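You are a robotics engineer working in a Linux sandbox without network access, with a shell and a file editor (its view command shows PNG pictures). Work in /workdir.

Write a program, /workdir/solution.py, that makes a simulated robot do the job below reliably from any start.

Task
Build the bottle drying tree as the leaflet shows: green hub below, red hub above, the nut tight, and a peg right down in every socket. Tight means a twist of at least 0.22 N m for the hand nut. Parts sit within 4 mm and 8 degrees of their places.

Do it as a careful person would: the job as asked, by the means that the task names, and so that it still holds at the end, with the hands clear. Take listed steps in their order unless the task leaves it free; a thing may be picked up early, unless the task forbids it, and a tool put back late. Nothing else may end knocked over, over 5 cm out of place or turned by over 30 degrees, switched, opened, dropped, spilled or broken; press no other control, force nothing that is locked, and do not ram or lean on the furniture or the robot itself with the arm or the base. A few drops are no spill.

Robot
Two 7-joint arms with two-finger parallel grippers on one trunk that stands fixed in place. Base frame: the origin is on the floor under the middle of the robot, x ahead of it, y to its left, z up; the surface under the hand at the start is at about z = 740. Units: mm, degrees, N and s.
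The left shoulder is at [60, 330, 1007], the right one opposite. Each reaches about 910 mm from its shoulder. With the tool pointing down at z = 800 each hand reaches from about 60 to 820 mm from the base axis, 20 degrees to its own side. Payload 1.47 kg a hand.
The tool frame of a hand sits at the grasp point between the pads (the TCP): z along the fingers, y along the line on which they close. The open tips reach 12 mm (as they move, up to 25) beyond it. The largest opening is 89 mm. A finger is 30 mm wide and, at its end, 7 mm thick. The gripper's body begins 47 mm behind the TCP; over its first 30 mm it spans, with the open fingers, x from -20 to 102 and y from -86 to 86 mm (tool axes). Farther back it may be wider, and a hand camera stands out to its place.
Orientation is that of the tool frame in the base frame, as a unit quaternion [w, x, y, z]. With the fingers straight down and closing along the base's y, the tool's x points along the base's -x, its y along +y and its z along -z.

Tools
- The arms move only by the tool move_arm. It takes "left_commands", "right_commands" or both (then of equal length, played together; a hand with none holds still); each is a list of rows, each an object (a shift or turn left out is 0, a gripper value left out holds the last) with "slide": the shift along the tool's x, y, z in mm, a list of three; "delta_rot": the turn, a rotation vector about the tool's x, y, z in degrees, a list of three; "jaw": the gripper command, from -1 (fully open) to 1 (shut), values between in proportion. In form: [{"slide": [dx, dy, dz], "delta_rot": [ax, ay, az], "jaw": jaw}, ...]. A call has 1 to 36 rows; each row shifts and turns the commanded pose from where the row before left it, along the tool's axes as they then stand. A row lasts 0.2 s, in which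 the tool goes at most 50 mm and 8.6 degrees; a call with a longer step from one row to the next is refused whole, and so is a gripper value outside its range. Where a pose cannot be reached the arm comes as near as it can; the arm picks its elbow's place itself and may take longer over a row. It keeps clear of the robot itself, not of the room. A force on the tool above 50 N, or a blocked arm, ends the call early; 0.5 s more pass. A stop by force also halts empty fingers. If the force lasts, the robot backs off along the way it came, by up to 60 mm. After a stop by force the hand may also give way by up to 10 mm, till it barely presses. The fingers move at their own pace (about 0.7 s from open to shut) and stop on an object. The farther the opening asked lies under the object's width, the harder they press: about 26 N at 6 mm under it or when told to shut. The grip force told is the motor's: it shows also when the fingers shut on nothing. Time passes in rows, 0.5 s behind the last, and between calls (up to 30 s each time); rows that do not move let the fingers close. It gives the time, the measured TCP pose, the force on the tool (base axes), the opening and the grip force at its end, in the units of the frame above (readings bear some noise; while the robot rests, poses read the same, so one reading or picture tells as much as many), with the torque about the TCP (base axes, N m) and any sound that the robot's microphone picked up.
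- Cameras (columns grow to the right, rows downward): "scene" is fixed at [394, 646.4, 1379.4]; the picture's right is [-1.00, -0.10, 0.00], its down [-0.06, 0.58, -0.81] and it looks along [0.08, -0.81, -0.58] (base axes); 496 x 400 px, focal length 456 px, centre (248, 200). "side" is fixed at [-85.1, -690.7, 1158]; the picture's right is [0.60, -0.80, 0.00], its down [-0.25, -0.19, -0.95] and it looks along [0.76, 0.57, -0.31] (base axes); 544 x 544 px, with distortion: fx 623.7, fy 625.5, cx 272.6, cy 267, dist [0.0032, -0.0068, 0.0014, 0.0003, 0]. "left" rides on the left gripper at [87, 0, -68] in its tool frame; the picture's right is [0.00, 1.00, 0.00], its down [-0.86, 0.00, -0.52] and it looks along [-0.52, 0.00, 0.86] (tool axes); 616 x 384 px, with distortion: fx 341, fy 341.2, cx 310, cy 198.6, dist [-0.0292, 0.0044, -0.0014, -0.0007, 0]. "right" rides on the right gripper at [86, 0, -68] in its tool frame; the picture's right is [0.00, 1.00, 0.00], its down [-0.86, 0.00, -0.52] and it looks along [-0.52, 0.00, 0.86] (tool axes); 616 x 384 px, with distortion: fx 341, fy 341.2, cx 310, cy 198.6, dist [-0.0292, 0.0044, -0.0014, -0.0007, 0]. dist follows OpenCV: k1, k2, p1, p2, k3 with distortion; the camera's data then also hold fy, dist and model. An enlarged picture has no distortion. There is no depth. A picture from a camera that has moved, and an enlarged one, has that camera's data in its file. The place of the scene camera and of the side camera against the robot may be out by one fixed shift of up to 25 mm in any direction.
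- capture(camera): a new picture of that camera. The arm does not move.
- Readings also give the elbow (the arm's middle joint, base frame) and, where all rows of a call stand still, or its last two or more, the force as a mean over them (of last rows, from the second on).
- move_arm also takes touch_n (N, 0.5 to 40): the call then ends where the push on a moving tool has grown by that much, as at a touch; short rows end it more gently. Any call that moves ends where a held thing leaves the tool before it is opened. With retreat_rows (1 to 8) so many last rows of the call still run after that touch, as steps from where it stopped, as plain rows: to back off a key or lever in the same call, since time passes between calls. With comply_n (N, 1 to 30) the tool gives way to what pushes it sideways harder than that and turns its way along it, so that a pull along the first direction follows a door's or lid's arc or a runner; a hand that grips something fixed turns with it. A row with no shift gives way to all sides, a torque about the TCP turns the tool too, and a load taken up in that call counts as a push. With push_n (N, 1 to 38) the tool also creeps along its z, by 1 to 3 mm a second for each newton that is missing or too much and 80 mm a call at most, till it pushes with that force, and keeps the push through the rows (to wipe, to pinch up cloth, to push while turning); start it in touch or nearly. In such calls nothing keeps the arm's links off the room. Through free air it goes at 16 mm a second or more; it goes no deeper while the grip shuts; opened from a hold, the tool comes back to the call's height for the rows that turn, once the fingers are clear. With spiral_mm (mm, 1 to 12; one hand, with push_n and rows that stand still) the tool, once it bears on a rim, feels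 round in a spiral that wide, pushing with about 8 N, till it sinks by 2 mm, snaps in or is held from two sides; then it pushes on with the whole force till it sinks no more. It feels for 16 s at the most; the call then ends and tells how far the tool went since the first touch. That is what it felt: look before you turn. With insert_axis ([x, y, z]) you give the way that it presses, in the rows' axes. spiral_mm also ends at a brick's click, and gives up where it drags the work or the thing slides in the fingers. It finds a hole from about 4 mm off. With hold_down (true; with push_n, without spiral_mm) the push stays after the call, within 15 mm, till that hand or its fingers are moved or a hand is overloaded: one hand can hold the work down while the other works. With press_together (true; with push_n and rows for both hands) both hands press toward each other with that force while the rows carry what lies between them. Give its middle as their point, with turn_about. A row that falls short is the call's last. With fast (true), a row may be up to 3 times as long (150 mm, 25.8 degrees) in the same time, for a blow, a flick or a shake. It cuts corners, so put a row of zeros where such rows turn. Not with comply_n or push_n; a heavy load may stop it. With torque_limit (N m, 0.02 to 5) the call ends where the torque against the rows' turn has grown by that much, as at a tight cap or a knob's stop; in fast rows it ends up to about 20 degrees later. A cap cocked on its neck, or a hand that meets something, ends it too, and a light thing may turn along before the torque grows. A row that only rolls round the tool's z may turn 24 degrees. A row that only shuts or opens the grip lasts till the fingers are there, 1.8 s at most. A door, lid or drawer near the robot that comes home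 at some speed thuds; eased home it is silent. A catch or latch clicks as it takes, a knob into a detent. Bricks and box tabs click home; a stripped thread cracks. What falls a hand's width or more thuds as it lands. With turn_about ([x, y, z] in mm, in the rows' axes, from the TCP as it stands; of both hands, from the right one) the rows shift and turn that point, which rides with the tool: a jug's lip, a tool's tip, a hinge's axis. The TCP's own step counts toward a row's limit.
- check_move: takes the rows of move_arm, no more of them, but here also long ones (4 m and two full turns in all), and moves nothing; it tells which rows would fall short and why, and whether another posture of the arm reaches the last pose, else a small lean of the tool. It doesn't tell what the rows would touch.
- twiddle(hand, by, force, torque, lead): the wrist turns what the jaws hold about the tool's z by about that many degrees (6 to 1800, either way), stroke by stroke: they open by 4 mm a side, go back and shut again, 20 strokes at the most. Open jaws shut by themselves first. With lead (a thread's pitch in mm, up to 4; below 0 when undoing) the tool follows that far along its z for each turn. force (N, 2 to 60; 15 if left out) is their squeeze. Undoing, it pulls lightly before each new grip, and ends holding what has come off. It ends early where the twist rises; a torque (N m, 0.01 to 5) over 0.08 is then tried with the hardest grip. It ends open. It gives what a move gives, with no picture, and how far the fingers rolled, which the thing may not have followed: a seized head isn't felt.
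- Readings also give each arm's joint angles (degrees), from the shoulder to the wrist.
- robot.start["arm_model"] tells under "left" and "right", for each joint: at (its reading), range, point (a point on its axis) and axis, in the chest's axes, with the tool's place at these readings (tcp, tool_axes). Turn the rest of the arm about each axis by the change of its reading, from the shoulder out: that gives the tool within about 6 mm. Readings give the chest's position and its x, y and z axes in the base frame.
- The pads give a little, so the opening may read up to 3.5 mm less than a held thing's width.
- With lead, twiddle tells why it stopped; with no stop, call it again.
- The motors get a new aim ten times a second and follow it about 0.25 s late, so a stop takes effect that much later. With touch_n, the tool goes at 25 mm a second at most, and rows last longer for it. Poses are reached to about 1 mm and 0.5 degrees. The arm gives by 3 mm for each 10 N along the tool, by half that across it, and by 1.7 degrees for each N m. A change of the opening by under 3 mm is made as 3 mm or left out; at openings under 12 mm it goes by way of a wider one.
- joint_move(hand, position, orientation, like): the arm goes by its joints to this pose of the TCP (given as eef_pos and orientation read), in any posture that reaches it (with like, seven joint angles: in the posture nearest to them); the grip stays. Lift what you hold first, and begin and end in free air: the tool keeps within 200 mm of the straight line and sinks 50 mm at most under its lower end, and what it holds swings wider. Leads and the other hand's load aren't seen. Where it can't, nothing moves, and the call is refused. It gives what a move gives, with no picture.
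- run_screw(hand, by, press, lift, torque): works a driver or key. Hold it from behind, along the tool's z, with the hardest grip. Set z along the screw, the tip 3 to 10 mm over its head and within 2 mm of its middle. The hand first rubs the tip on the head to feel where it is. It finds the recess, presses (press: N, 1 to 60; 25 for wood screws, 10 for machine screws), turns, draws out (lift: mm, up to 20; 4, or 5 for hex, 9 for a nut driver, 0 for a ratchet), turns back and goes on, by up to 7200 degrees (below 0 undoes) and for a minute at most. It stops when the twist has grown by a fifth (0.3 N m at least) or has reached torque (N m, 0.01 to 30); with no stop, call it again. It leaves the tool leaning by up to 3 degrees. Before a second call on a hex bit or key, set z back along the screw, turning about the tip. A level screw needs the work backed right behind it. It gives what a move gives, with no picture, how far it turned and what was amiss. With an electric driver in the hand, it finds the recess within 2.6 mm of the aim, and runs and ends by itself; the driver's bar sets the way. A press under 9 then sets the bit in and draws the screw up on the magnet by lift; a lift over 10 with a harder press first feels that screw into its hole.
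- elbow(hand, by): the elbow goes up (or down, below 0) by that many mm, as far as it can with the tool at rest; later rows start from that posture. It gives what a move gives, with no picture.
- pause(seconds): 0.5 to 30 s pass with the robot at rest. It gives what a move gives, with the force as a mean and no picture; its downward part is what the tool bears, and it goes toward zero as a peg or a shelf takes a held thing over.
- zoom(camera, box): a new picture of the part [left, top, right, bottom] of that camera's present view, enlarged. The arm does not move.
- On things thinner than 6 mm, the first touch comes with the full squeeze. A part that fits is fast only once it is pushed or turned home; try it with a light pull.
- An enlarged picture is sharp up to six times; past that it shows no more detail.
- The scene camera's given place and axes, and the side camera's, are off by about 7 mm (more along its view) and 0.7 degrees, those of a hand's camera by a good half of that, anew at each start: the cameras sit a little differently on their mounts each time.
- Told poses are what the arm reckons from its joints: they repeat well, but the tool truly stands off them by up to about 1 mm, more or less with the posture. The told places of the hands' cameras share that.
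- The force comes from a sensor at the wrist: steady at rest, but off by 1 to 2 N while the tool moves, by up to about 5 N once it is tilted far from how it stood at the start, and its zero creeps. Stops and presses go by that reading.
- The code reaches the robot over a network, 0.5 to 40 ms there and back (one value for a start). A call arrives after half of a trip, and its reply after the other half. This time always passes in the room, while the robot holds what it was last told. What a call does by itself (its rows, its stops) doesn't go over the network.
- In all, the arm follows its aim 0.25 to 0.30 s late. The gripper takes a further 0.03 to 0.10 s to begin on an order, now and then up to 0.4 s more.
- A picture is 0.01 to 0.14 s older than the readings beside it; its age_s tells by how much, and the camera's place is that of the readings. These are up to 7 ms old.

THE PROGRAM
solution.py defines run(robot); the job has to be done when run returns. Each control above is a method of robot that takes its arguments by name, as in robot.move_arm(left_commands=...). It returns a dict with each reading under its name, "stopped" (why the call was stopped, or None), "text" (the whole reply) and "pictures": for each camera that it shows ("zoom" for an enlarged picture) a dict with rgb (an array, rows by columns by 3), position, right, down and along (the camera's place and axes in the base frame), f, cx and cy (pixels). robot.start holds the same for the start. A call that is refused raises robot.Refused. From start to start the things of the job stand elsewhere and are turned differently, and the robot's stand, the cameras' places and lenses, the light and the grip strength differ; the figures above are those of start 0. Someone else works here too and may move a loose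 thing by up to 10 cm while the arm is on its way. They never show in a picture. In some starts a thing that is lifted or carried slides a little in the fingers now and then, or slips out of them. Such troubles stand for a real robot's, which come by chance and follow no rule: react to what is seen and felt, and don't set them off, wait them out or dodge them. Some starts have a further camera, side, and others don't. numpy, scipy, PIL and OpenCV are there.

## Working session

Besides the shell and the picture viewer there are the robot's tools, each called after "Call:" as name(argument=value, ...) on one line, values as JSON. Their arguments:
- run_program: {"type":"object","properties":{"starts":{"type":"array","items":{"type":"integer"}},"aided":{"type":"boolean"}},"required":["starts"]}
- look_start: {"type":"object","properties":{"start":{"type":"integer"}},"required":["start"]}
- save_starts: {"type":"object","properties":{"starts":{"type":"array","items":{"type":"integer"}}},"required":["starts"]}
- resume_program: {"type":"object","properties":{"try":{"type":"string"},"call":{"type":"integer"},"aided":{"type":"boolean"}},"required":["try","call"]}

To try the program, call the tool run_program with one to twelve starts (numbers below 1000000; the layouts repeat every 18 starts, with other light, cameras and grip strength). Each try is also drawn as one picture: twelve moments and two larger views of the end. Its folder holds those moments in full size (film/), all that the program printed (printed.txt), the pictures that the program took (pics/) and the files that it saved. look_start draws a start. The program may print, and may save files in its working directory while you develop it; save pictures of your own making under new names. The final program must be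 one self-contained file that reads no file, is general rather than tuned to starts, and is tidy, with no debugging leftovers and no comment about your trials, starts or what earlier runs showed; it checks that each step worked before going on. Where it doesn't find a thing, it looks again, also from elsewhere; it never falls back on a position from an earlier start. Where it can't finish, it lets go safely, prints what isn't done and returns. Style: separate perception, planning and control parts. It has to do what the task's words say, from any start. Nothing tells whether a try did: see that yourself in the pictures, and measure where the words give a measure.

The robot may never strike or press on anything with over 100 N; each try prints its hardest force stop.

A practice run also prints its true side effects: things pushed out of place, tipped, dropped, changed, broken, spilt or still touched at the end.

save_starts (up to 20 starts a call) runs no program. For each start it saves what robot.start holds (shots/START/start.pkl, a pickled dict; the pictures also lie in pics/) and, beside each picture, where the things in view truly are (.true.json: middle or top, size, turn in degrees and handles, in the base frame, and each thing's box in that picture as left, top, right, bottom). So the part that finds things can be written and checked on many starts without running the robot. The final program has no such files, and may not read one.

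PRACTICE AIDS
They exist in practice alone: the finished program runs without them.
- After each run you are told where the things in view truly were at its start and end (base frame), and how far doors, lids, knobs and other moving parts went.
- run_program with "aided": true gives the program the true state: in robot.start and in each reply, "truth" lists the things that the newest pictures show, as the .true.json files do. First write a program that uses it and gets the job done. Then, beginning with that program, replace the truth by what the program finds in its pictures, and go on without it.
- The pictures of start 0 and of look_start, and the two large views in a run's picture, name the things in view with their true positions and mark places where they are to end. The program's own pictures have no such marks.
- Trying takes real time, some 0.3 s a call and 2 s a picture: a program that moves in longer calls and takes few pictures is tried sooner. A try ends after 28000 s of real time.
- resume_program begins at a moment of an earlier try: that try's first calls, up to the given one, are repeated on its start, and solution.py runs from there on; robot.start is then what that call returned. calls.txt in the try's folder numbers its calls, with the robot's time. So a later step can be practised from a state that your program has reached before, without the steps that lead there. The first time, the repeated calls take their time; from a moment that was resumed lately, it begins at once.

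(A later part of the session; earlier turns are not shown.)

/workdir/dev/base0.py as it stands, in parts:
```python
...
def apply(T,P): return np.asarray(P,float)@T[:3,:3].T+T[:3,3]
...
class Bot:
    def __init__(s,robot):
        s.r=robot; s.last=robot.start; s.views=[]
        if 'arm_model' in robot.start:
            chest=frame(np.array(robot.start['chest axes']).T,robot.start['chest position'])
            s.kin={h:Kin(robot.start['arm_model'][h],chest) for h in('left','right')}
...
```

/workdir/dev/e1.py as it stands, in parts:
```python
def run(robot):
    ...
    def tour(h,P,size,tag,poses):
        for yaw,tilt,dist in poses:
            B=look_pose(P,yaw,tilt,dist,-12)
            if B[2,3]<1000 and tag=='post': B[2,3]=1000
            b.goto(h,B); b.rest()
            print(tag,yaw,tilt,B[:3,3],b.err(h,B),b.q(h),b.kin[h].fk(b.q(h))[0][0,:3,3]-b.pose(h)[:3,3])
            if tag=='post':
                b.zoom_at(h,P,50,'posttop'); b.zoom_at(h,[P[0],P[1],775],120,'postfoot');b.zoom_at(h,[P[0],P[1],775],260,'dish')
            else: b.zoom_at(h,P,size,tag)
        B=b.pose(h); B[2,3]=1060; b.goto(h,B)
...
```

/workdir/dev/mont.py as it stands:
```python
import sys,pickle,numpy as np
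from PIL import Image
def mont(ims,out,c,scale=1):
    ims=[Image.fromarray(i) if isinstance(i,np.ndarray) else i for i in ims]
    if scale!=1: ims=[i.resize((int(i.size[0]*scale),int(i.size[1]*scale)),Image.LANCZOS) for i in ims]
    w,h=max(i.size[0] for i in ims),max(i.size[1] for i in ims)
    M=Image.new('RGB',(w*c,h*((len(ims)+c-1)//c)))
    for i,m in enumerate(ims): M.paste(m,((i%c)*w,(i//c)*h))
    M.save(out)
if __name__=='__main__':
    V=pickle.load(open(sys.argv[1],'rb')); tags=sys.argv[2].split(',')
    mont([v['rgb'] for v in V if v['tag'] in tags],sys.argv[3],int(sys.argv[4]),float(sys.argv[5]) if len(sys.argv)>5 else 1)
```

View /tmp/a.png

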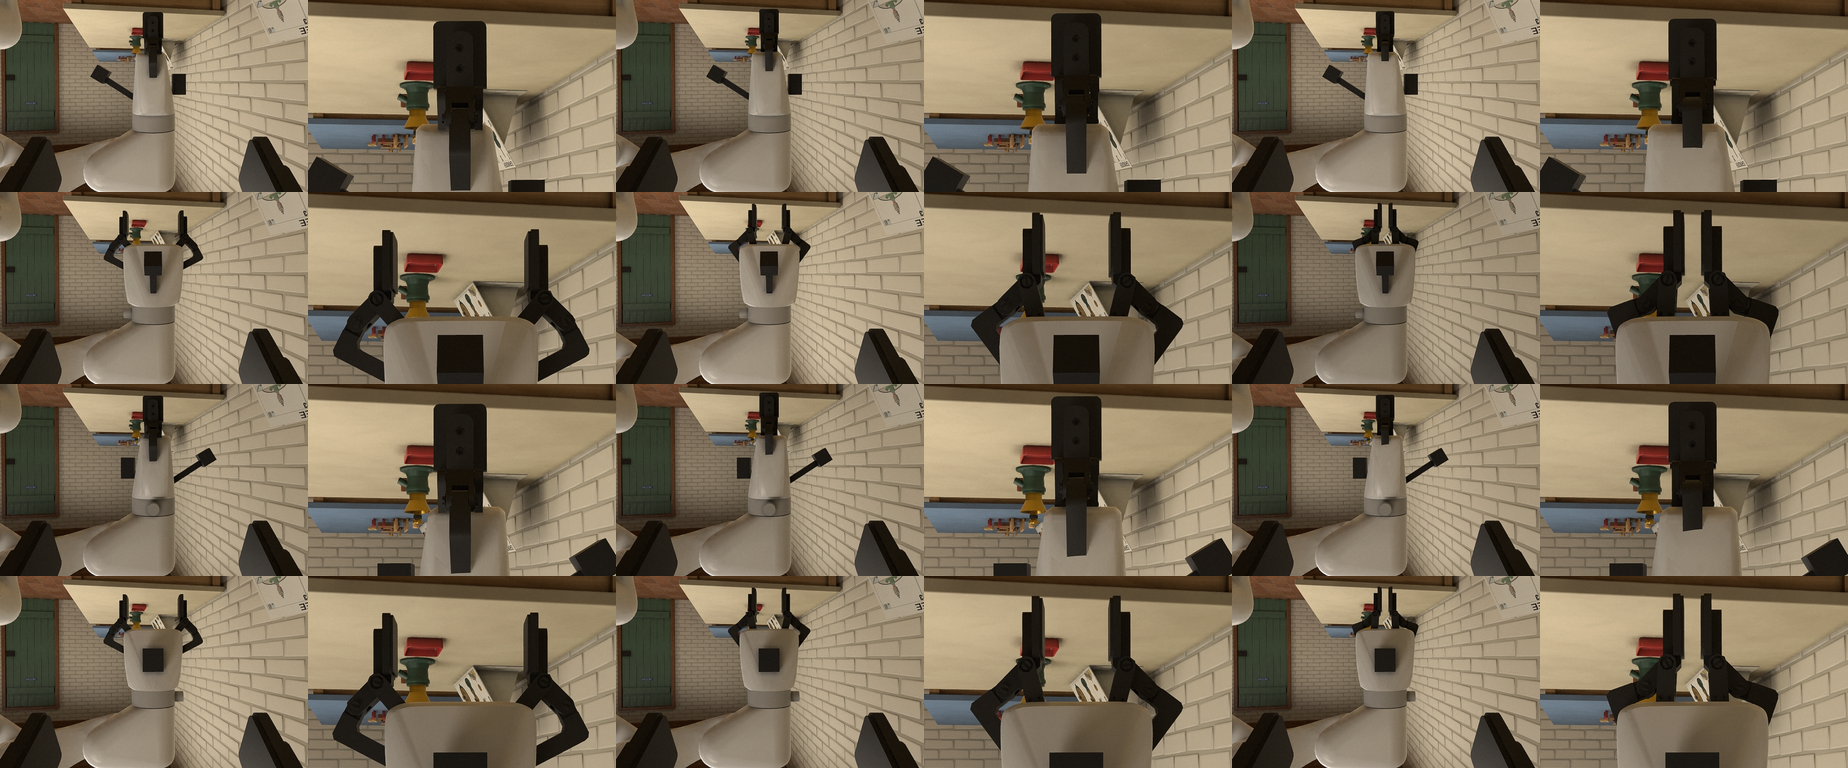

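View /tmp/c.png

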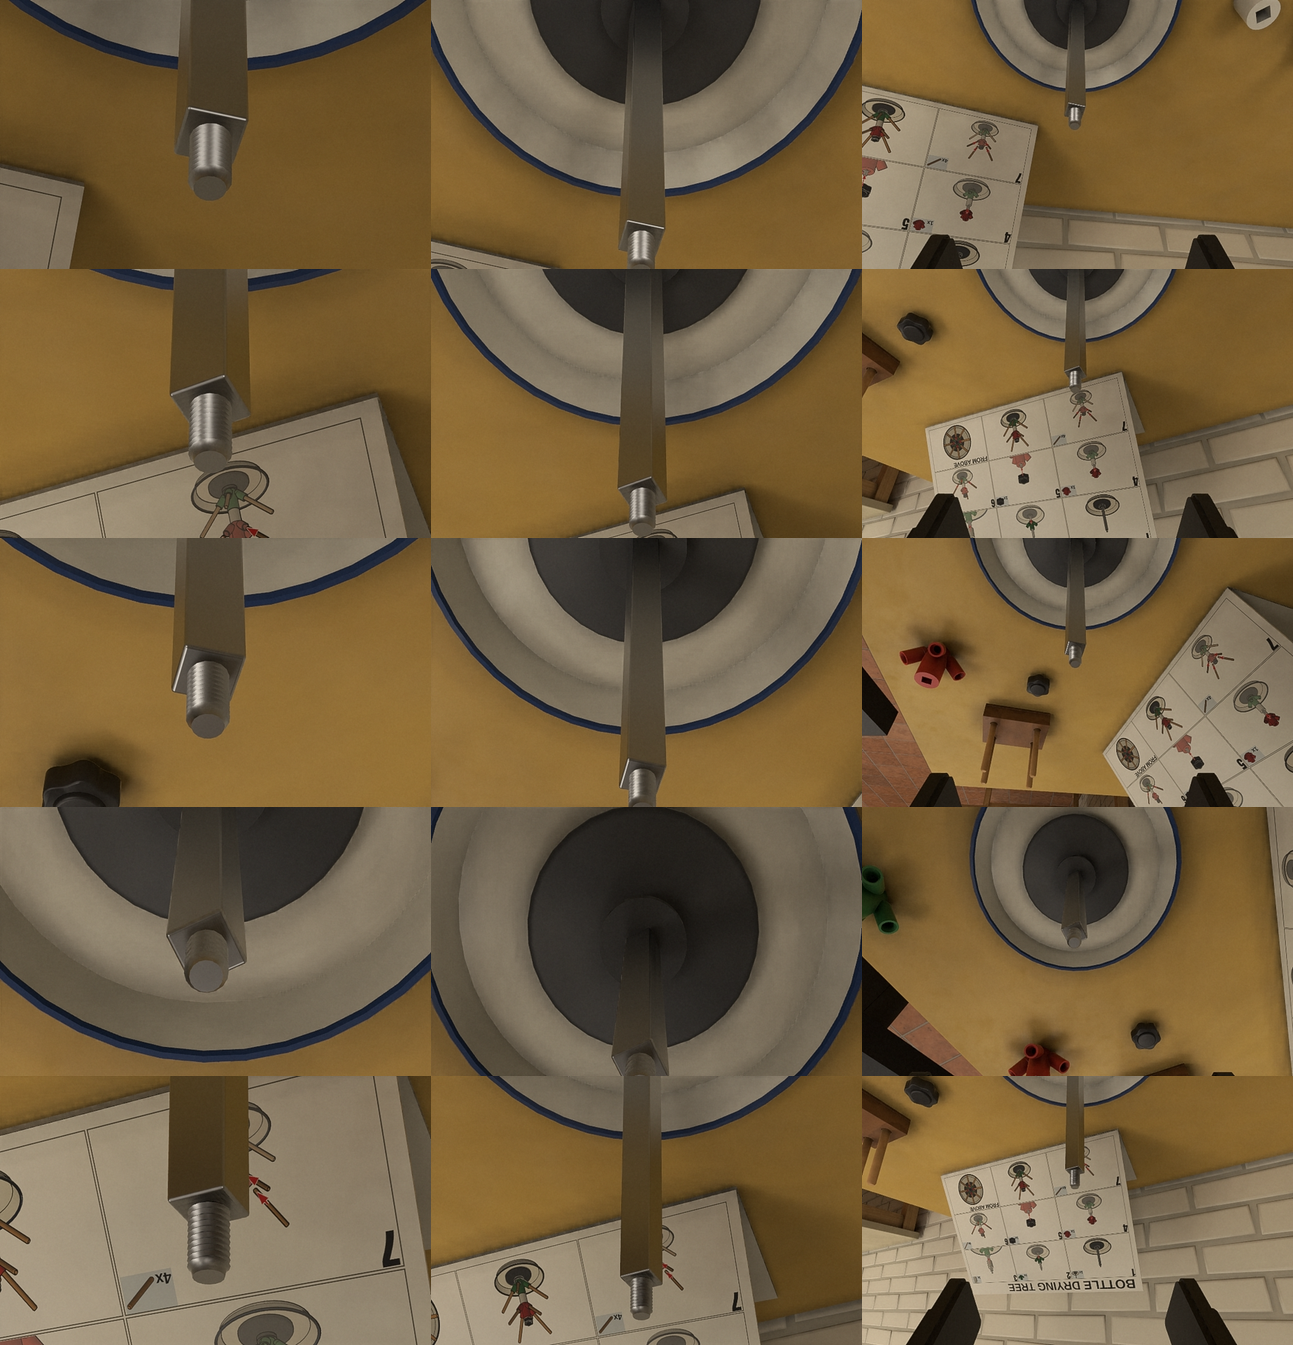

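```bash
cd /workdir/dev; cat > /tmp/g.py <<'E'
import sys; sys.path.insert(0,'/workdir/dev')
from base0 import *
from mont import mont
V=[v for v in pickle.load(open('../runs/005_start0/views.pkl','rb')) if v['tag'] in('grip','fing')]
def rect(v,ax,ur,zr,s,step):
    u,z=np.meshgrid(np.arange(ur[0],ur[1],1/s),np.arange(zr[0],zr[1],1/s))
    P=np.zeros(u.shape+(3,));P[...,ax]=u;P[...,2]=z
    W=apply(v['other'],P)-v['position']
    d=W@v['along'];x=W@v['right']/d*v['f']+v['cx'];y=W@v['down']/d*v['f']+v['cy']
    im=cv2.remap(v['rgb'],x.astype('f4'),y.astype('f4'),cv2.INTER_CUBIC)
    im=(255*(im/255)**0.55).astype('u1')
    for a in range(ur[0],ur[1],step):
        X=int((a-ur[0])*s); im[::4,X]=(0,255,255); cv2.putText(im,str(a),(X,12),0,0.35,(255,255,0))
    for a in range(zr[0],zr[1],step):
        Y=int((a-zr[0])*s); im[Y,::4]=(0,255,255); cv2.putText(im,str(a),(0,Y),0,0.35,(255,255,0))
    return im
mont([rect(V[0],0,(-80,160),(-280,40),2.5,20),rect(V[6],1,(-120,120),(-280,40),2.5,20)],'/tmp/a.png',2)
mont([rect(V[5],0,(-50,50),(-70,40),4,10),rect(V[7],1,(-10,90),(-70,40),4,10),rect(V[9],1,(-10,90),(-70,40),4,10),rect(V[11],1,(-30,70),(-70,40),4,10)],'/tmp/b.png',4)
print([v['open'] for v in V])
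E
python3 /tmp/g.py
```

```text
[88.8, 88.8, 44.5, 44.5, 11.2, 11.2, 88.8, 88.8, 44.5, 44.5, 11.2, 11.2, 88.8, 88.8, 44.0, 44.0, 10.9, 10.9, 88.3, 88.3, 44.5, 44.5, 11.2, 11.2]
```

View /tmp/a.png

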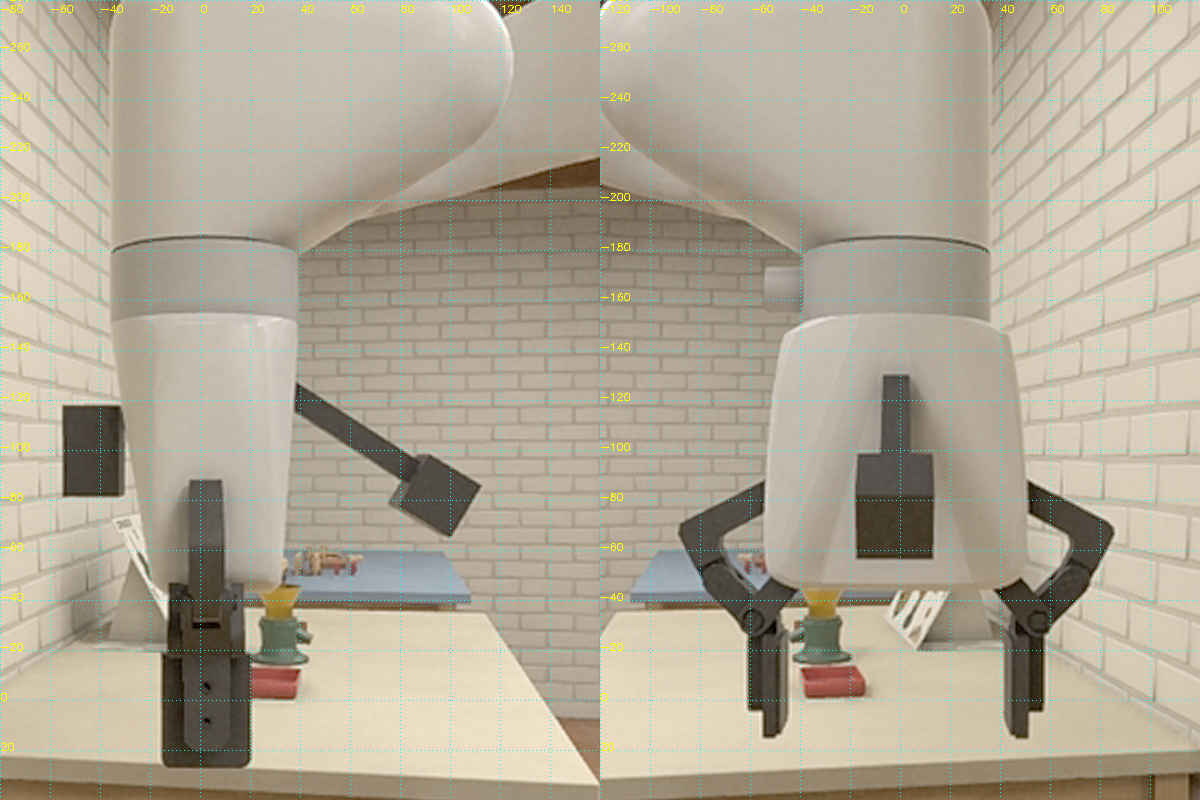

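View /tmp/b.png

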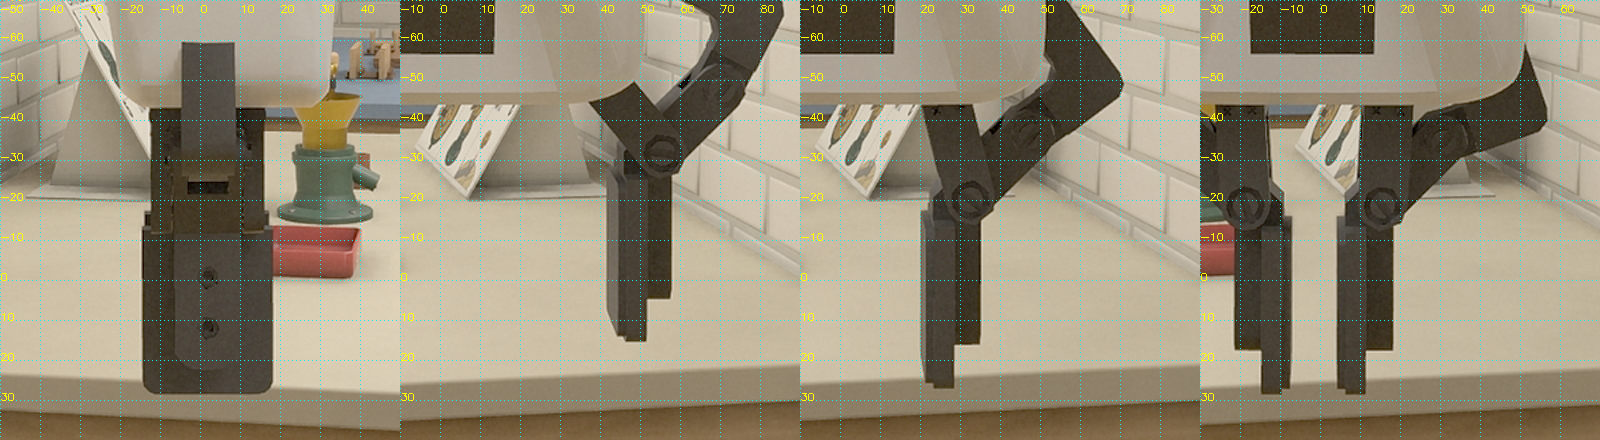

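```bash
mkdir -p /workdir/src; cd /workdir/src; cat > 00_head.py <<'E'
"""Builds the bottle drying tree: green hub, spacer, red hub, hand nut, then the eight pegs.

Units are mm, degrees and N. Poses are 4 x 4 matrices, in the base frame unless named otherwise.
"""
import math
from dataclasses import dataclass, field

import cv2
import numpy as np
from scipy.optimize import least_squares
from scipy.spatial.transform import Rotation

# ======================================================================================
# Geometry
# ======================================================================================

X, Y, Z = np.eye(3)


def unit(v):
    v = np.asarray(v, float)
    return v / np.maximum(np.linalg.norm(v, axis=-1, keepdims=True), 1e-12)


def length(v):
    return np.linalg.norm(v, axis=-1)


def frame(axes=np.eye(3), origin=(0, 0, 0)):
    """Pose(s) from rotation matrices and origins."""
    axes, origin = np.asarray(axes, float), np.asarray(origin, float)
    pose = np.zeros(np.broadcast_shapes(axes.shape[:-2], origin.shape[:-1]) + (4, 4))
    pose[..., :3, :3], pose[..., :3, 3], pose[..., 3, 3] = axes, origin, 1
    return pose


def shift(v):
    return frame(origin=v)


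def turn(vector):
    """Pose(s) that turn by rotation vectors."""
    return frame(Rotation.from_rotvec(np.asarray(vector, float), degrees=True).as_matrix())


def spin(axis, angle):
    return turn(np.multiply.outer(angle, axis))


def turn_of(pose):
    return Rotation.from_matrix(pose[..., :3, :3]).as_rotvec(degrees=True)


def nudge(six):
    """Pose from a shift and a rotation vector."""
    return shift(six[:3]) @ turn(six[3:])


def inverse(pose):
    back = np.swapaxes(pose[..., :3, :3], -1, -2)
    return frame(back, -(back @ pose[..., :3, 3, None])[..., 0])


def rotate(pose, vectors):
    return np.asarray(vectors, float) @ np.swapaxes(pose[..., :3, :3], -1, -2)


def place(pose, points):
    origin = pose[..., :3, 3]
    return rotate(pose, points) + (origin if np.ndim(points) == 1 else origin[..., None, :])


def frame_along(axis, origin=(0, 0, 0)):
    """A pose whose z is the axis and whose y is level."""
    z = unit(axis)
    y = unit(np.cross(Z, z)) if abs(z[2]) < 0.9999 else unit(np.cross(z, X))
    return frame(np.array([np.cross(y, z), y, z]).T, origin)


def upright(x, y, z, yaw=0.0):
    return shift([x, y, z]) @ spin(Z, yaw)


def yaw_of(pose):
    return math.degrees(math.atan2(pose[1, 0], pose[0, 0]))


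def angle_between(a, b):
    return np.degrees(np.arccos(np.clip(np.sum(unit(a) * unit(b), -1), -1, 1)))


def wrap(angle, period=360.0):
    return (angle + period / 2) % period - period / 2


def grid(*values):
    """All combinations of the values, one flat array for each argument."""
    return [g.ravel() for g in np.meshgrid(*values, indexing="ij")]


def circle(radius, z=0.0, count=48):
    a = np.linspace(0, 2 * np.pi, count, endpoint=False)
    return np.c_[radius * np.cos(a), radius * np.sin(a), np.full(count, z)]


class Rod:
    """A solid cylinder along the z of its pose."""

    def __init__(self, radius, low, high, pose=np.eye(4)):
        self.radius, self.low, self.high, self.pose = radius, low, high, pose

    def hides(self, points, eye, grow):
        back = inverse(self.pose)
        p = place(back, points)
        d = place(back, eye) - p + 1e-9
        a, b = np.sum(d[:, :2] ** 2, 1), np.sum(p[:, :2] * d[:, :2], 1)
        root = b * b - a * (np.sum(p[:, :2] ** 2, 1) - (self.radius + grow) ** 2)
        half = np.sqrt(np.maximum(root, 0))
        ends = (np.array([[self.low - grow], [self.high + grow]]) - p[:, 2]) / d[:, 2]
        enter = np.maximum(np.maximum((-b - half) / a, ends.min(0)), 0)
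        leave = np.minimum(np.minimum((-b + half) / a, ends.max(0)), 1)
        return (root > 0) & (enter < leave)

    def sides(self, eye, count):
        """Points and directions of the two lines that bound the rod as seen from the eye."""
        e = place(inverse(self.pose), eye)
        spread = math.acos(min(1.0, self.radius / max(length(e[:2]), 1e-6)))
        a, z = grid(math.atan2(e[1], e[0]) + np.array([-spread, spread]),
                    np.linspace(self.low + 1, self.high - 1, count))
        points = np.c_[self.radius * np.cos(a), self.radius * np.sin(a), z]
        return place(self.pose, points), np.tile(self.pose[:3, 2], (len(a), 1))


class Box:
    """A solid box between two corners."""

    def __init__(self, low, high):
        self.low, self.high = np.minimum(low, high) * 1.0, np.maximum(low, high) * 1.0

    def hides(self, points, eye, grow):
        d = eye - points + 1e-9
        a, b = (self.low - grow - points) / d, (self.high + grow - points) / d
        return np.maximum(np.minimum(a, b).max(1), 0) < np.minimum(np.maximum(a, b).min(1), 1)

    def corners(self):
        return np.transpose(grid(*np.transpose([self.low, self.high])))


class Shape:
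    """The edges that a thing shows in a picture, and the solids that hide edges."""

    def __init__(self):
        self.points, self.directions = np.zeros((0, 3)), np.zeros((0, 3))
        self.solids, self.outlined = [], []

    def edge(self, points, directions):
        self.points = np.vstack([self.points, points])
        self.directions = np.vstack([self.directions, unit(np.broadcast_to(directions, points.shape))])

    def line(self, a, b, count):
        self.edge(np.linspace(a, b, count + 2)[1:-1], np.subtract(b, a))

    def curve(self, points):
        self.edge(points, np.roll(points, -1, 0) - np.roll(points, 1, 0))

    def ring(self, radius, z, count=48, pose=np.eye(4)):
        self.curve(place(pose, circle(radius, z, count)))

    def rectangle(self, half_x, half_y, z, count):
        corners = [(half_x, half_y, z), (-half_x, half_y, z), (-half_x, -half_y, z), (half_x, -half_y, z)]
        for i in range(4):
            self.line(corners[i - 1], corners[i], count)

    def rod(self, radius, low, high, count=16, pose=np.eye(4)):
        self.solids.append(Rod(radius, low, high, pose))
        if count:
            self.outlined.append((self.solids[-1], count))

    def box(self, half_x, half_y, low, high, upright_count, top_count):
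        self.solids.append(Box([-half_x, -half_y, low], [half_x, half_y, high]))
        self.rectangle(half_x, half_y, high, top_count)
        for x, y in zip(*grid([-half_x, half_x], [-half_y, half_y])):
            self.line((x, y, low), (x, y, high), upright_count)

    def outline(self, eye):
        """Points and directions of all edges, for an eye given in the shape's own frame."""
        pieces = [(self.points, self.directions)] + [rod.sides(eye, n) for rod, n in self.outlined]
        return np.vstack([p for p, _ in pieces]), np.vstack([d for _, d in pieces])

    def hides(self, points, eye, grow):
        hidden = np.zeros(len(points), bool)
        for solid in self.solids:
            hidden |= solid.hides(points, eye, grow)
        return hidden


E
cat > 20_fit.py <<'E'
# ======================================================================================
# Perception: pictures, and fitting the edges of a shape to them
# ======================================================================================


class View:
    """A picture without lens distortion, and the pose of its camera."""

    def __init__(self, picture, correction=np.eye(4)):
        self.f, self.centre = float(picture["f"]), np.array([picture["cx"], picture["cy"]], float)
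        self.rgb = np.asarray(picture["rgb"], np.uint8)
        self.size = np.array(self.rgb.shape[1::-1])
        if picture.get("dist") is not None:
            ideal = np.array([[self.f, 0, self.centre[0]], [0, self.f, self.centre[1]], [0, 0, 1]])
            lens = ideal.copy()
            lens[1, 1] = picture.get("fy", self.f)
            maps = cv2.initUndistortRectifyMap(lens, np.asarray(picture["dist"], float), None, ideal,
                                               tuple(self.size.tolist()), cv2.CV_32FC1)
            self.rgb = cv2.remap(self.rgb, *maps, cv2.INTER_LINEAR, borderMode=cv2.BORDER_REPLICATE)
        axes = np.array([picture["right"], picture["down"], picture["along"]]).T
        self.told = frame(Rotation.from_matrix(axes).as_matrix(), picture["position"])
        self.pose = self.told @ correction
        self.blockers = []

    def project(self, points, pose=None):
        """Pixels and depths of points; pose stands in for the camera's own."""
        local = place(inverse(self.pose if pose is None else pose), points)
        depth = np.maximum(local[..., 2], 1.0)
        return self.f * local[..., :2] / depth[..., None] + self.centre, depth

    def contains(self, pixels, margin=0.0):
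        return np.all((pixels >= margin) & (pixels <= self.size - 1 - margin), -1)

    def on_level(self, pixels, z):
        """Where the rays through the pixels meet the level z."""
        flat = (np.asarray(pixels, float) - self.centre) / self.f
        rays = rotate(self.pose, np.concatenate([flat, np.ones(flat.shape[:-1] + (1,))], -1))
        return self.pose[:3, 3] + rays * ((z - self.pose[2, 3]) / np.minimum(rays[..., 2:], -1e-3))

    def edges_of(self, shape, pose):
        """The shape's edge points that can be seen: numbers, points, pixels, normals, px per mm."""
        eye = place(inverse(pose), self.pose[:3, 3])
        points, directions = shape.outline(eye)
        pixels, depth = self.project(place(pose, points))
        along = self.project(place(pose, points + 0.1 * directions))[0] - pixels
        seen = self.contains(pixels, 3) & ~shape.hides(points, eye, -0.05)
        seen &= length(along) > 0.012 * self.f / depth
        for other, other_pose in self.blockers:
            relative = inverse(other_pose) @ pose
            seen &= ~other.hides(place(relative, points), place(relative, eye), 0.8)
        normals = unit(along[:, ::-1] * [1, -1])
        return np.flatnonzero(seen), points[seen], pixels[seen], normals[seen], self.f / np.median(depth)

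    def contrast(self, pixels, normals, reach, steps=24):
        """How strongly the colour changes along each normal, out to reach px on either side."""
        step = max(0.5, reach / steps)
        image = cv2.GaussianBlur(self.rgb.astype(np.float32), (0, 0), max(0.8, 0.7 * step))
        offsets = np.arange(-math.ceil(reach / step) - 2, math.ceil(reach / step) + 3) * step
        spots = pixels[:, None] + offsets[None, :, None] * normals[:, None]
        sideways = (normals[:, ::-1] * [1, -1])[:, None]
        colours = np.mean([cv2.remap(image, (spots + k * sideways).astype(np.float32), None, cv2.INTER_CUBIC,
                                     borderMode=cv2.BORDER_REPLICATE) for k in (-3, -1.5, 0, 1.5, 3)], 0)
        change = length(colours[:, 2:] - colours[:, :-2]) / (2 * step) * max(1.0, 0.6 * step)
        return offsets[1:-1], change / (length(colours).mean(1, keepdims=True) + 40)


@dataclass
class Match:
    """A shape's pose as fitted to one view, with the edge points that bear it out."""
    view: View
    pose: np.ndarray
    support: float = 0.0
    numbers: np.ndarray = None
    points: np.ndarray = None
    pixels: np.ndarray = None
    normals: np.ndarray = None
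    weights: np.ndarray = None

    def misses(self, pose, camera=None):
        """Weighted distances (px) of the found edges from where the poses would put them."""
        pixels = self.view.project(place(pose, self.points), camera)[0]
        return self.weights * np.sum((pixels - self.pixels) * self.normals, 1)


FAINT_EDGE, CLEAR_EDGE = 0.008, 0.02
GOOD_SUPPORT = 0.55


def edge_candidates(view, pixels, normals, reach):
    """Offsets (px) and strengths (0 to 1) of the colour edges along each normal."""
    offsets, contrast = view.contrast(pixels, normals, reach)
    before, here, after = contrast[:, :-2], contrast[:, 1:-1], contrast[:, 2:]
    peak = (here > before) & (here >= after) & (here > FAINT_EDGE) & (here > 0.2 * here.max(1, keepdims=True))
    between = 0.5 * (before - after) / np.minimum(before - 2 * here + after, -1e-9)
    places = offsets[1:-1] + np.clip(between, -1, 1) * (offsets[1] - offsets[0])
    return places, peak * here ** 2 / (here ** 2 + CLEAR_EDGE ** 2)


def fit_shape(view, shape, guess, slack, reach=3.0, pivot=np.eye(4)):
    """Moves the shape from the guess until its edges lie on the picture's.

    slack tells how far it may plausibly shift along and turn about the axes of pivot (a pose in
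    the shape's frame); reach is how far off (mm) the guess may be.
    """
    slack, change, back = np.asarray(slack, float), np.zeros(6), inverse(pivot)
    match = Match(view, guess)
    reaches = [reach, reach]
    while reaches[-1] > 0.5:
        reaches.append(reaches[-1] / 2)
    for reach in reaches:
        numbers, points, pixels, normals, scale = view.edges_of(shape, match.pose)
        if len(points) < 12:
            return Match(view, guess)
        span = max(reach * scale, 3.0)
        places, strengths = edge_candidates(view, pixels, normals, span)
        rows = np.arange(len(points))

        def offsets(six):
            moved = view.project(place(guess @ pivot @ nudge(six) @ back, points))[0]
            return np.sum((moved - pixels) * normals, 1)

        slopes = np.transpose([offsets(change + d) / 0.01 for d in 0.01 * np.eye(6)])
        start = change.copy()
        for width in span * np.array([0.8, 0.6, 0.45, 0.35, 0.3]):
            gaps = places - (slopes @ (change - start))[:, None]
            belief = strengths * np.exp(-0.5 * (gaps / width) ** 2)
            best = belief.argmax(1)
            gap, weights = gaps[rows, best], belief[rows, best]
            pull = slopes.T * weights / (2 * width) ** 2
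            change = change + np.linalg.solve(pull @ slopes + np.diag(slack ** -2), pull @ gap - change / slack ** 2)
        found = (weights > 0) & (np.abs(gap) < max(1.0, 0.22 * scale))
        match = Match(view, guess @ pivot @ nudge(change) @ back, found.mean(), numbers[found], points[found],
                      (pixels + places[rows, best, None] * normals)[found], normals[found],
                      np.sqrt(strengths[rows, best])[found])
    return match


E
cd /workdir/dev; cat > lib.py <<'E'
import glob,pickle,sys,time
import numpy as np
sys.path.insert(0,'/workdir/dev')
from mont import mont
np.set_printoptions(precision=2,suppress=True,linewidth=200)
exec(compile(''.join(open(f).read() for f in sorted(glob.glob('/workdir/src/*.py'))),'solution','exec'))
def draw(view,shape,pose,m=None,im=None,col=(255,0,255)):
    im=(255*(view.rgb/255)**0.7).astype('u1') if im is None else im
    n,P,px,N,s=view.edges_of(shape,pose)
    good=set(m.numbers.tolist()) if m is not None and m.numbers is not None else set()
    for k,p in zip(n,px): cv2.circle(im,(int(p[0]*16),int(p[1]*16)),14,(0,255,255) if k in good else col,-1,cv2.LINE_AA,4)
    if m is not None: cv2.putText(im,'%.2f'%m.support,(5,20),0,0.7,(255,255,255),2)
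    return im
def six(T): return np.r_[T[:3,3],turn_of(T)]
E
cat > meas.py <<'E'
from lib import *
D=dict(hub_r=17.,hub_h=60.,bore=6.5,s_tilt=45.,s_rad=37.8,s_z=36.,s_ro=9.5,s_ri=7.2,sp_r=15.,sp_h=40.,sp_b=6.5,
 rim_o=105.,rim_zo=28.,rim_i=101.,rim_zi=28.,foot_r=55.,foot_z=20.,col_r=20.,col_z=33.,post=6.,post_z=192.,stud_r=4.,stud_t=2.8)
def mk(d):
    S={}
    for nm,ph in(('green',45),('red',0)):
        s=Shape(); s.rod(d['hub_r'],0,d['hub_h']); s.ring(d['hub_r'],d['hub_h']); s.rectangle(d['bore'],d['bore'],d['hub_h'],8)
        for k in range(4):
            F=spin(Z,ph+90*k)@shift([d['s_rad'],0,d['s_z']])@spin(Y,d['s_tilt'])
            s.rod(d['s_ro'],-30,0,10,F); s.ring(d['s_ro'],0,24,F); s.ring(d['s_ri'],0,20,F)
        S[nm]=s
    s=Shape(); s.rod(d['sp_r'],0,d['sp_h']); s.ring(d['sp_r'],d['sp_h']);s.ring(d['sp_r'],0); s.rectangle(d['sp_b'],d['sp_b'],d['sp_h'],10); S['spacer']=s
    s=Shape(); s.ring(d['rim_o'],d['rim_zo'],120); s.ring(d['rim_i'],d['rim_zi'],120); s.ring(d['foot_r'],d['foot_z'],80); s.ring(d['col_r'],d['col_z'],30)
    s.box(d['post'],d['post'],d['col_z'],d['post_z'],80,8); s.rod(d['stud_r'],d['post_z'],205,8); s.ring(d['stud_t'],207,16); S['dish']=s
    return S
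P0={'green':upright(377,53,740,-39),'red':upright(359,-238,740,151),'spacer':upright(571,110,740,-149),'dish':upright(566,-75,740,75)}
V=pickle.load(open('../runs/004_start0/views.pkl','rb'))+pickle.load(open('../runs/005_start0/views.pkl','rb'))
for v in V:
    if v['tag'] in('posttop','postfoot'): v['tag']='dish'
names=list(P0); keys=list(D); C={'left':np.zeros(6),'right':np.zeros(6)}; off={n:np.zeros(3) for n in names}
def pose(n,o): return P0[n]@nudge([o[0],o[1],0,0,0,o[2]])
for it,(reach,use) in enumerate([(6,names[:3]),(3,names[:3]),(4,names),(2,names),(1.5,names),(1,names)]):
    S=mk(D); M=[]
    for v in V:
        if v['tag'] in use:
            vw=View(v,nudge(C[v['cam']])); m=fit_shape(vw,S[v['tag']],pose(v['tag'],off[v['tag']]),[3,3,1,.3,.3,2],reach)
            if m.support>0.15: M.append((v,m))
    grp={}
    for v,m in M: v['g']=grp.setdefault(tuple(np.round(v['tool'][:3,3])),len(grp))
    x0=np.r_[[D[k] for k in keys],C['left'],C['right'],np.concatenate([off[n] for n in names]),np.zeros(3*len(grp))]; nk=len(keys)
    def res(x):
        S=mk(dict(zip(keys,x))); r=[]; c={'left':nudge(x[nk:nk+6]),'right':nudge(x[nk+6:nk+12])}; o=x[nk+12:nk+24].reshape(-1,3); e=x[nk+24:].reshape(-1,3)
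        PP=[pose(n,a) for n,a in zip(names,o)]
        for v,m in M:
            T=PP[names.index(v['tag'])]; cam=shift(e[v['g']])@m.view.told@c[v['cam']]
            m.points=S[v['tag']].outline(place(inverse(T),cam[:3,3]))[0][m.numbers]
            r.append(m.misses(T,cam)/2)
        return np.concatenate(r+[e.ravel()/0.3,o.ravel()/0.5,(x[:nk+12]-x0[:nk+12])/5])
    x=x0.copy()
    for _ in range(2):
        r=res(x); J=np.transpose([(res(x+d)-r)/1e-3 for d in 1e-3*np.eye(len(x))]); x-=np.linalg.solve(J.T@J,J.T@r)
    D=dict(zip(keys,x)); C={'left':x[nk:nk+6],'right':x[nk+6:nk+12]}; off=dict(zip(names,x[nk+12:nk+24].reshape(-1,3)))
    print(it,len(M),'sup',np.mean([m.support for v,m in M]).round(2),'rms',2*res(x).std())
print({k:round(float(a),2) for k,a in D.items()},C,off,x[nk+24:].reshape(-1,3).std(0))
pickle.dump(C,open('C0.pkl','wb'))
ims=[draw(m.view,S[v['tag']],m.pose,m) for v,m in M]
print([(v['tag'],round(m.support,2)) for v,m in M])
mont([ims[i] for i in (0,2,10,-17,-16,-15,-12,-6,-5)],'/tmp/a.png',3,0.9)
E
time python3 meas.py
```

```text
0 17 sup 0.63 rms 0.4438437801649047
1 17 sup 0.65 rms 0.4052353733896802
2 53 sup 0.78 rms 0.5682870665698357
3 53 sup 0.88 rms 0.46986862171787963
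4 53 sup 0.93 rms 0.4476211442433212
5 53 sup 0.93 rms 0.4373122758538327
{'hub_r': 16.02, 'hub_h': 60.2, 'bore': 6.35, 's_tilt': 41.97, 's_rad': 37.49, 's_z': 34.57, 's_ro': 9.75, 's_ri': 7.49, 'sp_r': 15.03, 'sp_h': 40.04, 'sp_b': 6.36, 'rim_o': 104.46, 'rim_zo': 29.8, 'rim_i': 100.36, 'rim_zi': 27.87, 'foot_r': 54.58, 'foot_z': 21.6, 'col_r': 19.94, 'col_z': 33.91, 'post': 5.84, 'post_z': 192.52, 'stud_r': 3.98, 'stud_t': 2.98} {'left': array([ 1.85, -2.77, -1.49, -0.46, -0.19,  0.2 ]), 'right': array([-2.06, -2.84, -1.39,  0.17, -0.05,  0.57])} {'green': array([ 0.  , -0.71, -0.13]), 'red': array([-0.03,  0.76,  0.31]), 'spacer': array([ 0.15,  0.18, -0.25]), 'dish': array([-0.53,  0.22,  0.19])} [0.18 0.14 0.11]
[('green', np.float64(0.95)), ('green', np.float64(0.98)), ('green', np.float64(0.95)), ('green', np.float64(0.96)), ('green', np.float64(0.96)), ('green', np.float64(0.95)), ('green', np.float64(0.96)), ('green', np.float64(0.96)), ('spacer', np.float64(0.98)), ('spacer', np.float64(0.99)), ('spacer', np.float64(0.99)), ('spacer', np.float64(1.0)), ('dish', np.float64(0.89)), ('dish', np.float64(0.77)), ('dish', np.float64(0.88)), ('dish', np.float64(0.93)), ('dish', np.float64(0.93)), ('dish', np.float64(0.88)), ('dish', np.float64(0.96)), ('dish', np.float64(0.96)), ('dish', np.float64(0.9)), ('dish', np.float64(0.93)), ('dish', np.float64(0.93)), ('dish', np.float64(0.93)), ('dish', np.float64(0.9)), ('dish', np.float64(0.92)), ('dish', np.float64(0.93)), ('dish', np.float64(0.87)), ('dish', np.float64(0.92)), ('dish', np.float64(0.93)), ('dish', np.float64(0.87)), ('dish', np.float64(0.92)), ('dish', np.float64(0.93)), ('red', np.float64(0.98)), ('red', np.float64(1.0)), ('red', np.float64(0.97)), ('red', np.float64(0.99)), ('red', np.float64(0.96)), ('dish',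 np.float64(0.97)), ('dish', np.float64(0.93)), ('dish', np.float64(0.86)), ('dish', np.float64(0.97)), ('dish', np.float64(0.94)), ('dish', np.float64(0.88)), ('dish', np.float64(0.95)), ('dish', np.float64(0.9)), ('dish', np.float64(0.9)), ('dish', np.float64(0.89)), ('dish', np.float64(0.81)), ('dish', np.float64(0.92)), ('dish', np.float64(0.97)), ('dish', np.float64(0.98)), ('dish', np.float64(0.97))]
real	0m18.919s
user	0m19.290s
sys	0m0.639s
```

View /tmp/a.png

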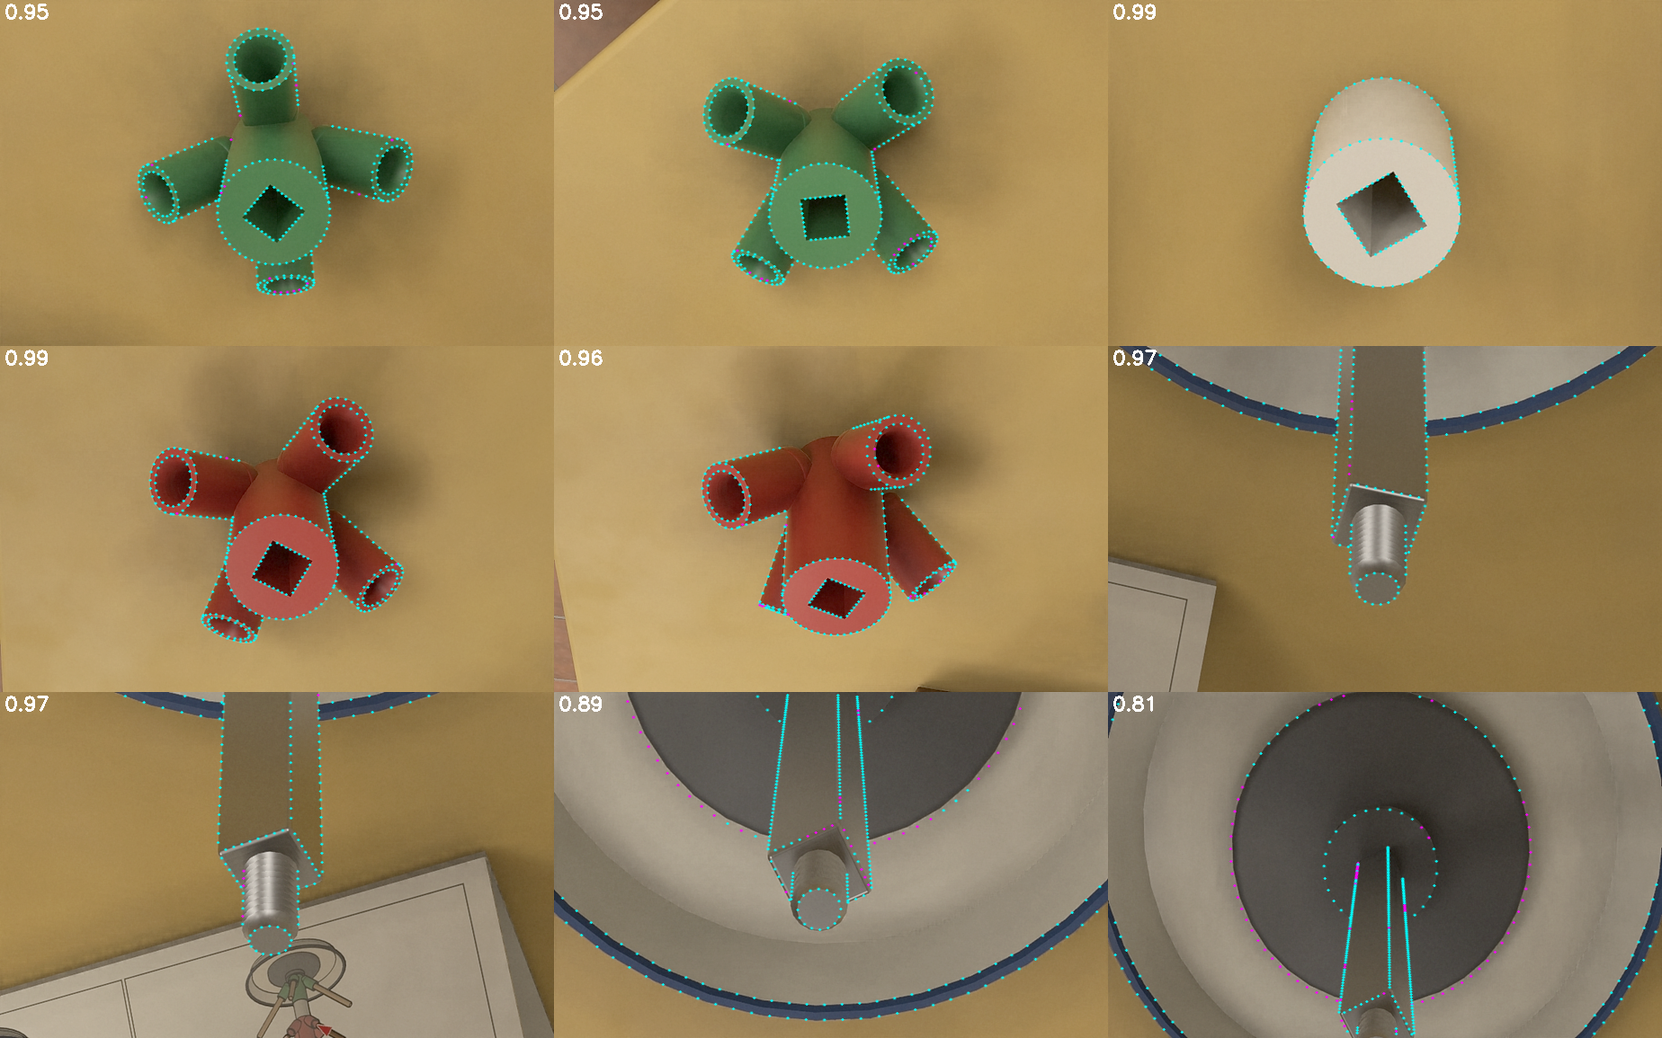

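```bash
cd /workdir/dev; python3 - <<'E'
s=open('meas.py').read()
a=s.index("D=dict"); b=s.index("V=pickle")
new='''D=dict(r0=17.7,a1=1.6,a2=0.,zt=18.,zb=5.,cap_r=12.,cap_z=21.,bx=45.,by=60.,bz=30.,px=25.,py=40.,pr=5.5,pz=123.,tr=4.,tz=125.,hole=7.)
def mk(d):
    S={}
    s=Shape(); a=np.linspace(0,2*np.pi,96,endpoint=False); r=d['r0']+d['a1']*np.cos(6*a)+d['a2']*np.cos(12*a)
    s.curve(circle(r,d['zt'],96)); s.curve(circle(r,d['zb'],96)); s.ring(d['cap_r'],d['cap_z']); s.rod(d['r0']-d['a1']-.3,d['zb'],d['zt'],0); s.rod(11,0,22.5,0)
    for k in range(6): s.rod(4,d['zb'],d['zt'],0,spin(Z,60*k)@shift([d['r0']+d['a1']-4.2,0,0]))
    S['nut']=s
    s=Shape(); s.box(d['bx'],d['by'],0,d['bz'],6,24); s.rectangle(d['bx'],d['by'],0,12)
    for x,y in zip(*grid([-1,1],[-1,1])):
        F=shift([x*d['px'],y*d['py'],0]); s.rod(d['pr'],30,d['pz'],20,F); s.ring(d['pr'],d['pz'],16,F); s.ring(d['tr'],d['tz'],16,F); s.ring(d['hole'],d['bz'],16,F)
    S['block']=s
    return S
P0={'nut':upright(502,-300,740,19),'block':upright(444.5,-417.75,740,-105)}
'''
s=s[:a]+new+s[b:]
s=s.replace("C={'left':np.zeros(6),'right':np.zeros(6)}","C=pickle.load(open('C0.pkl','rb'))").replace("pickle.dump(C,open('C0.pkl','wb'))","")
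s=s.replace("nk+24","nk+18").replace("(x[:nk+12]-x0[:nk+12])/5","(x[:nk]-x0[:nk])/5,(x[nk:nk+12]-x0[nk:nk+12])/0.001").replace("for i in (0,2,10,-17,-16,-15,-12,-6,-5)","for i in (0,1,3,4,5,8)").replace("(6,names[:3]),(3,names[:3]),(4,names)","(2,names),(2,names),(2,names)")
open('meas2.py','w').write(s)
E
python3 meas2.py
```

```text
0 9 sup 0.77 rms 0.43447403442322985
1 9 sup 0.8 rms 0.4220474498717523
2 9 sup 0.81 rms 0.4188968660049554
3 9 sup 0.81 rms 0.42983495982911946
4 9 sup 0.82 rms 0.4155398783056081
5 9 sup 0.81 rms 0.4065375092024791
{'r0': 18.16, 'a1': 1.57, 'a2': -0.06, 'zt': 20.24, 'zb': 7.43, 'cap_r': 12.07, 'cap_z': 23.09, 'bx': 44.91, 'by': 60.02, 'bz': 30.1, 'px': 25.06, 'py': 40.1, 'pr': 5.6, 'pz': 121.67, 'tr': 3.89, 'tz': 125.1, 'hole': 6.71} {'left': array([ 1.85, -2.77, -1.49, -0.46, -0.19,  0.2 ]), 'right': array([-2.06, -2.84, -1.39,  0.17, -0.05,  0.57])} {'nut': array([-0.09, -0.73, -0.4 ]), 'block': array([ 0.46,  0.1 , -0.14])} [0.15 0.1  0.08]
[('nut', np.float64(0.65)), ('nut', np.float64(0.73)), ('nut', np.float64(0.69)), ('nut', np.float64(0.59)), ('block', np.float64(0.93)), ('block', np.float64(0.92)), ('block', np.float64(0.94)), ('block', np.float64(0.91)), ('block', np.float64(0.89))]
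```

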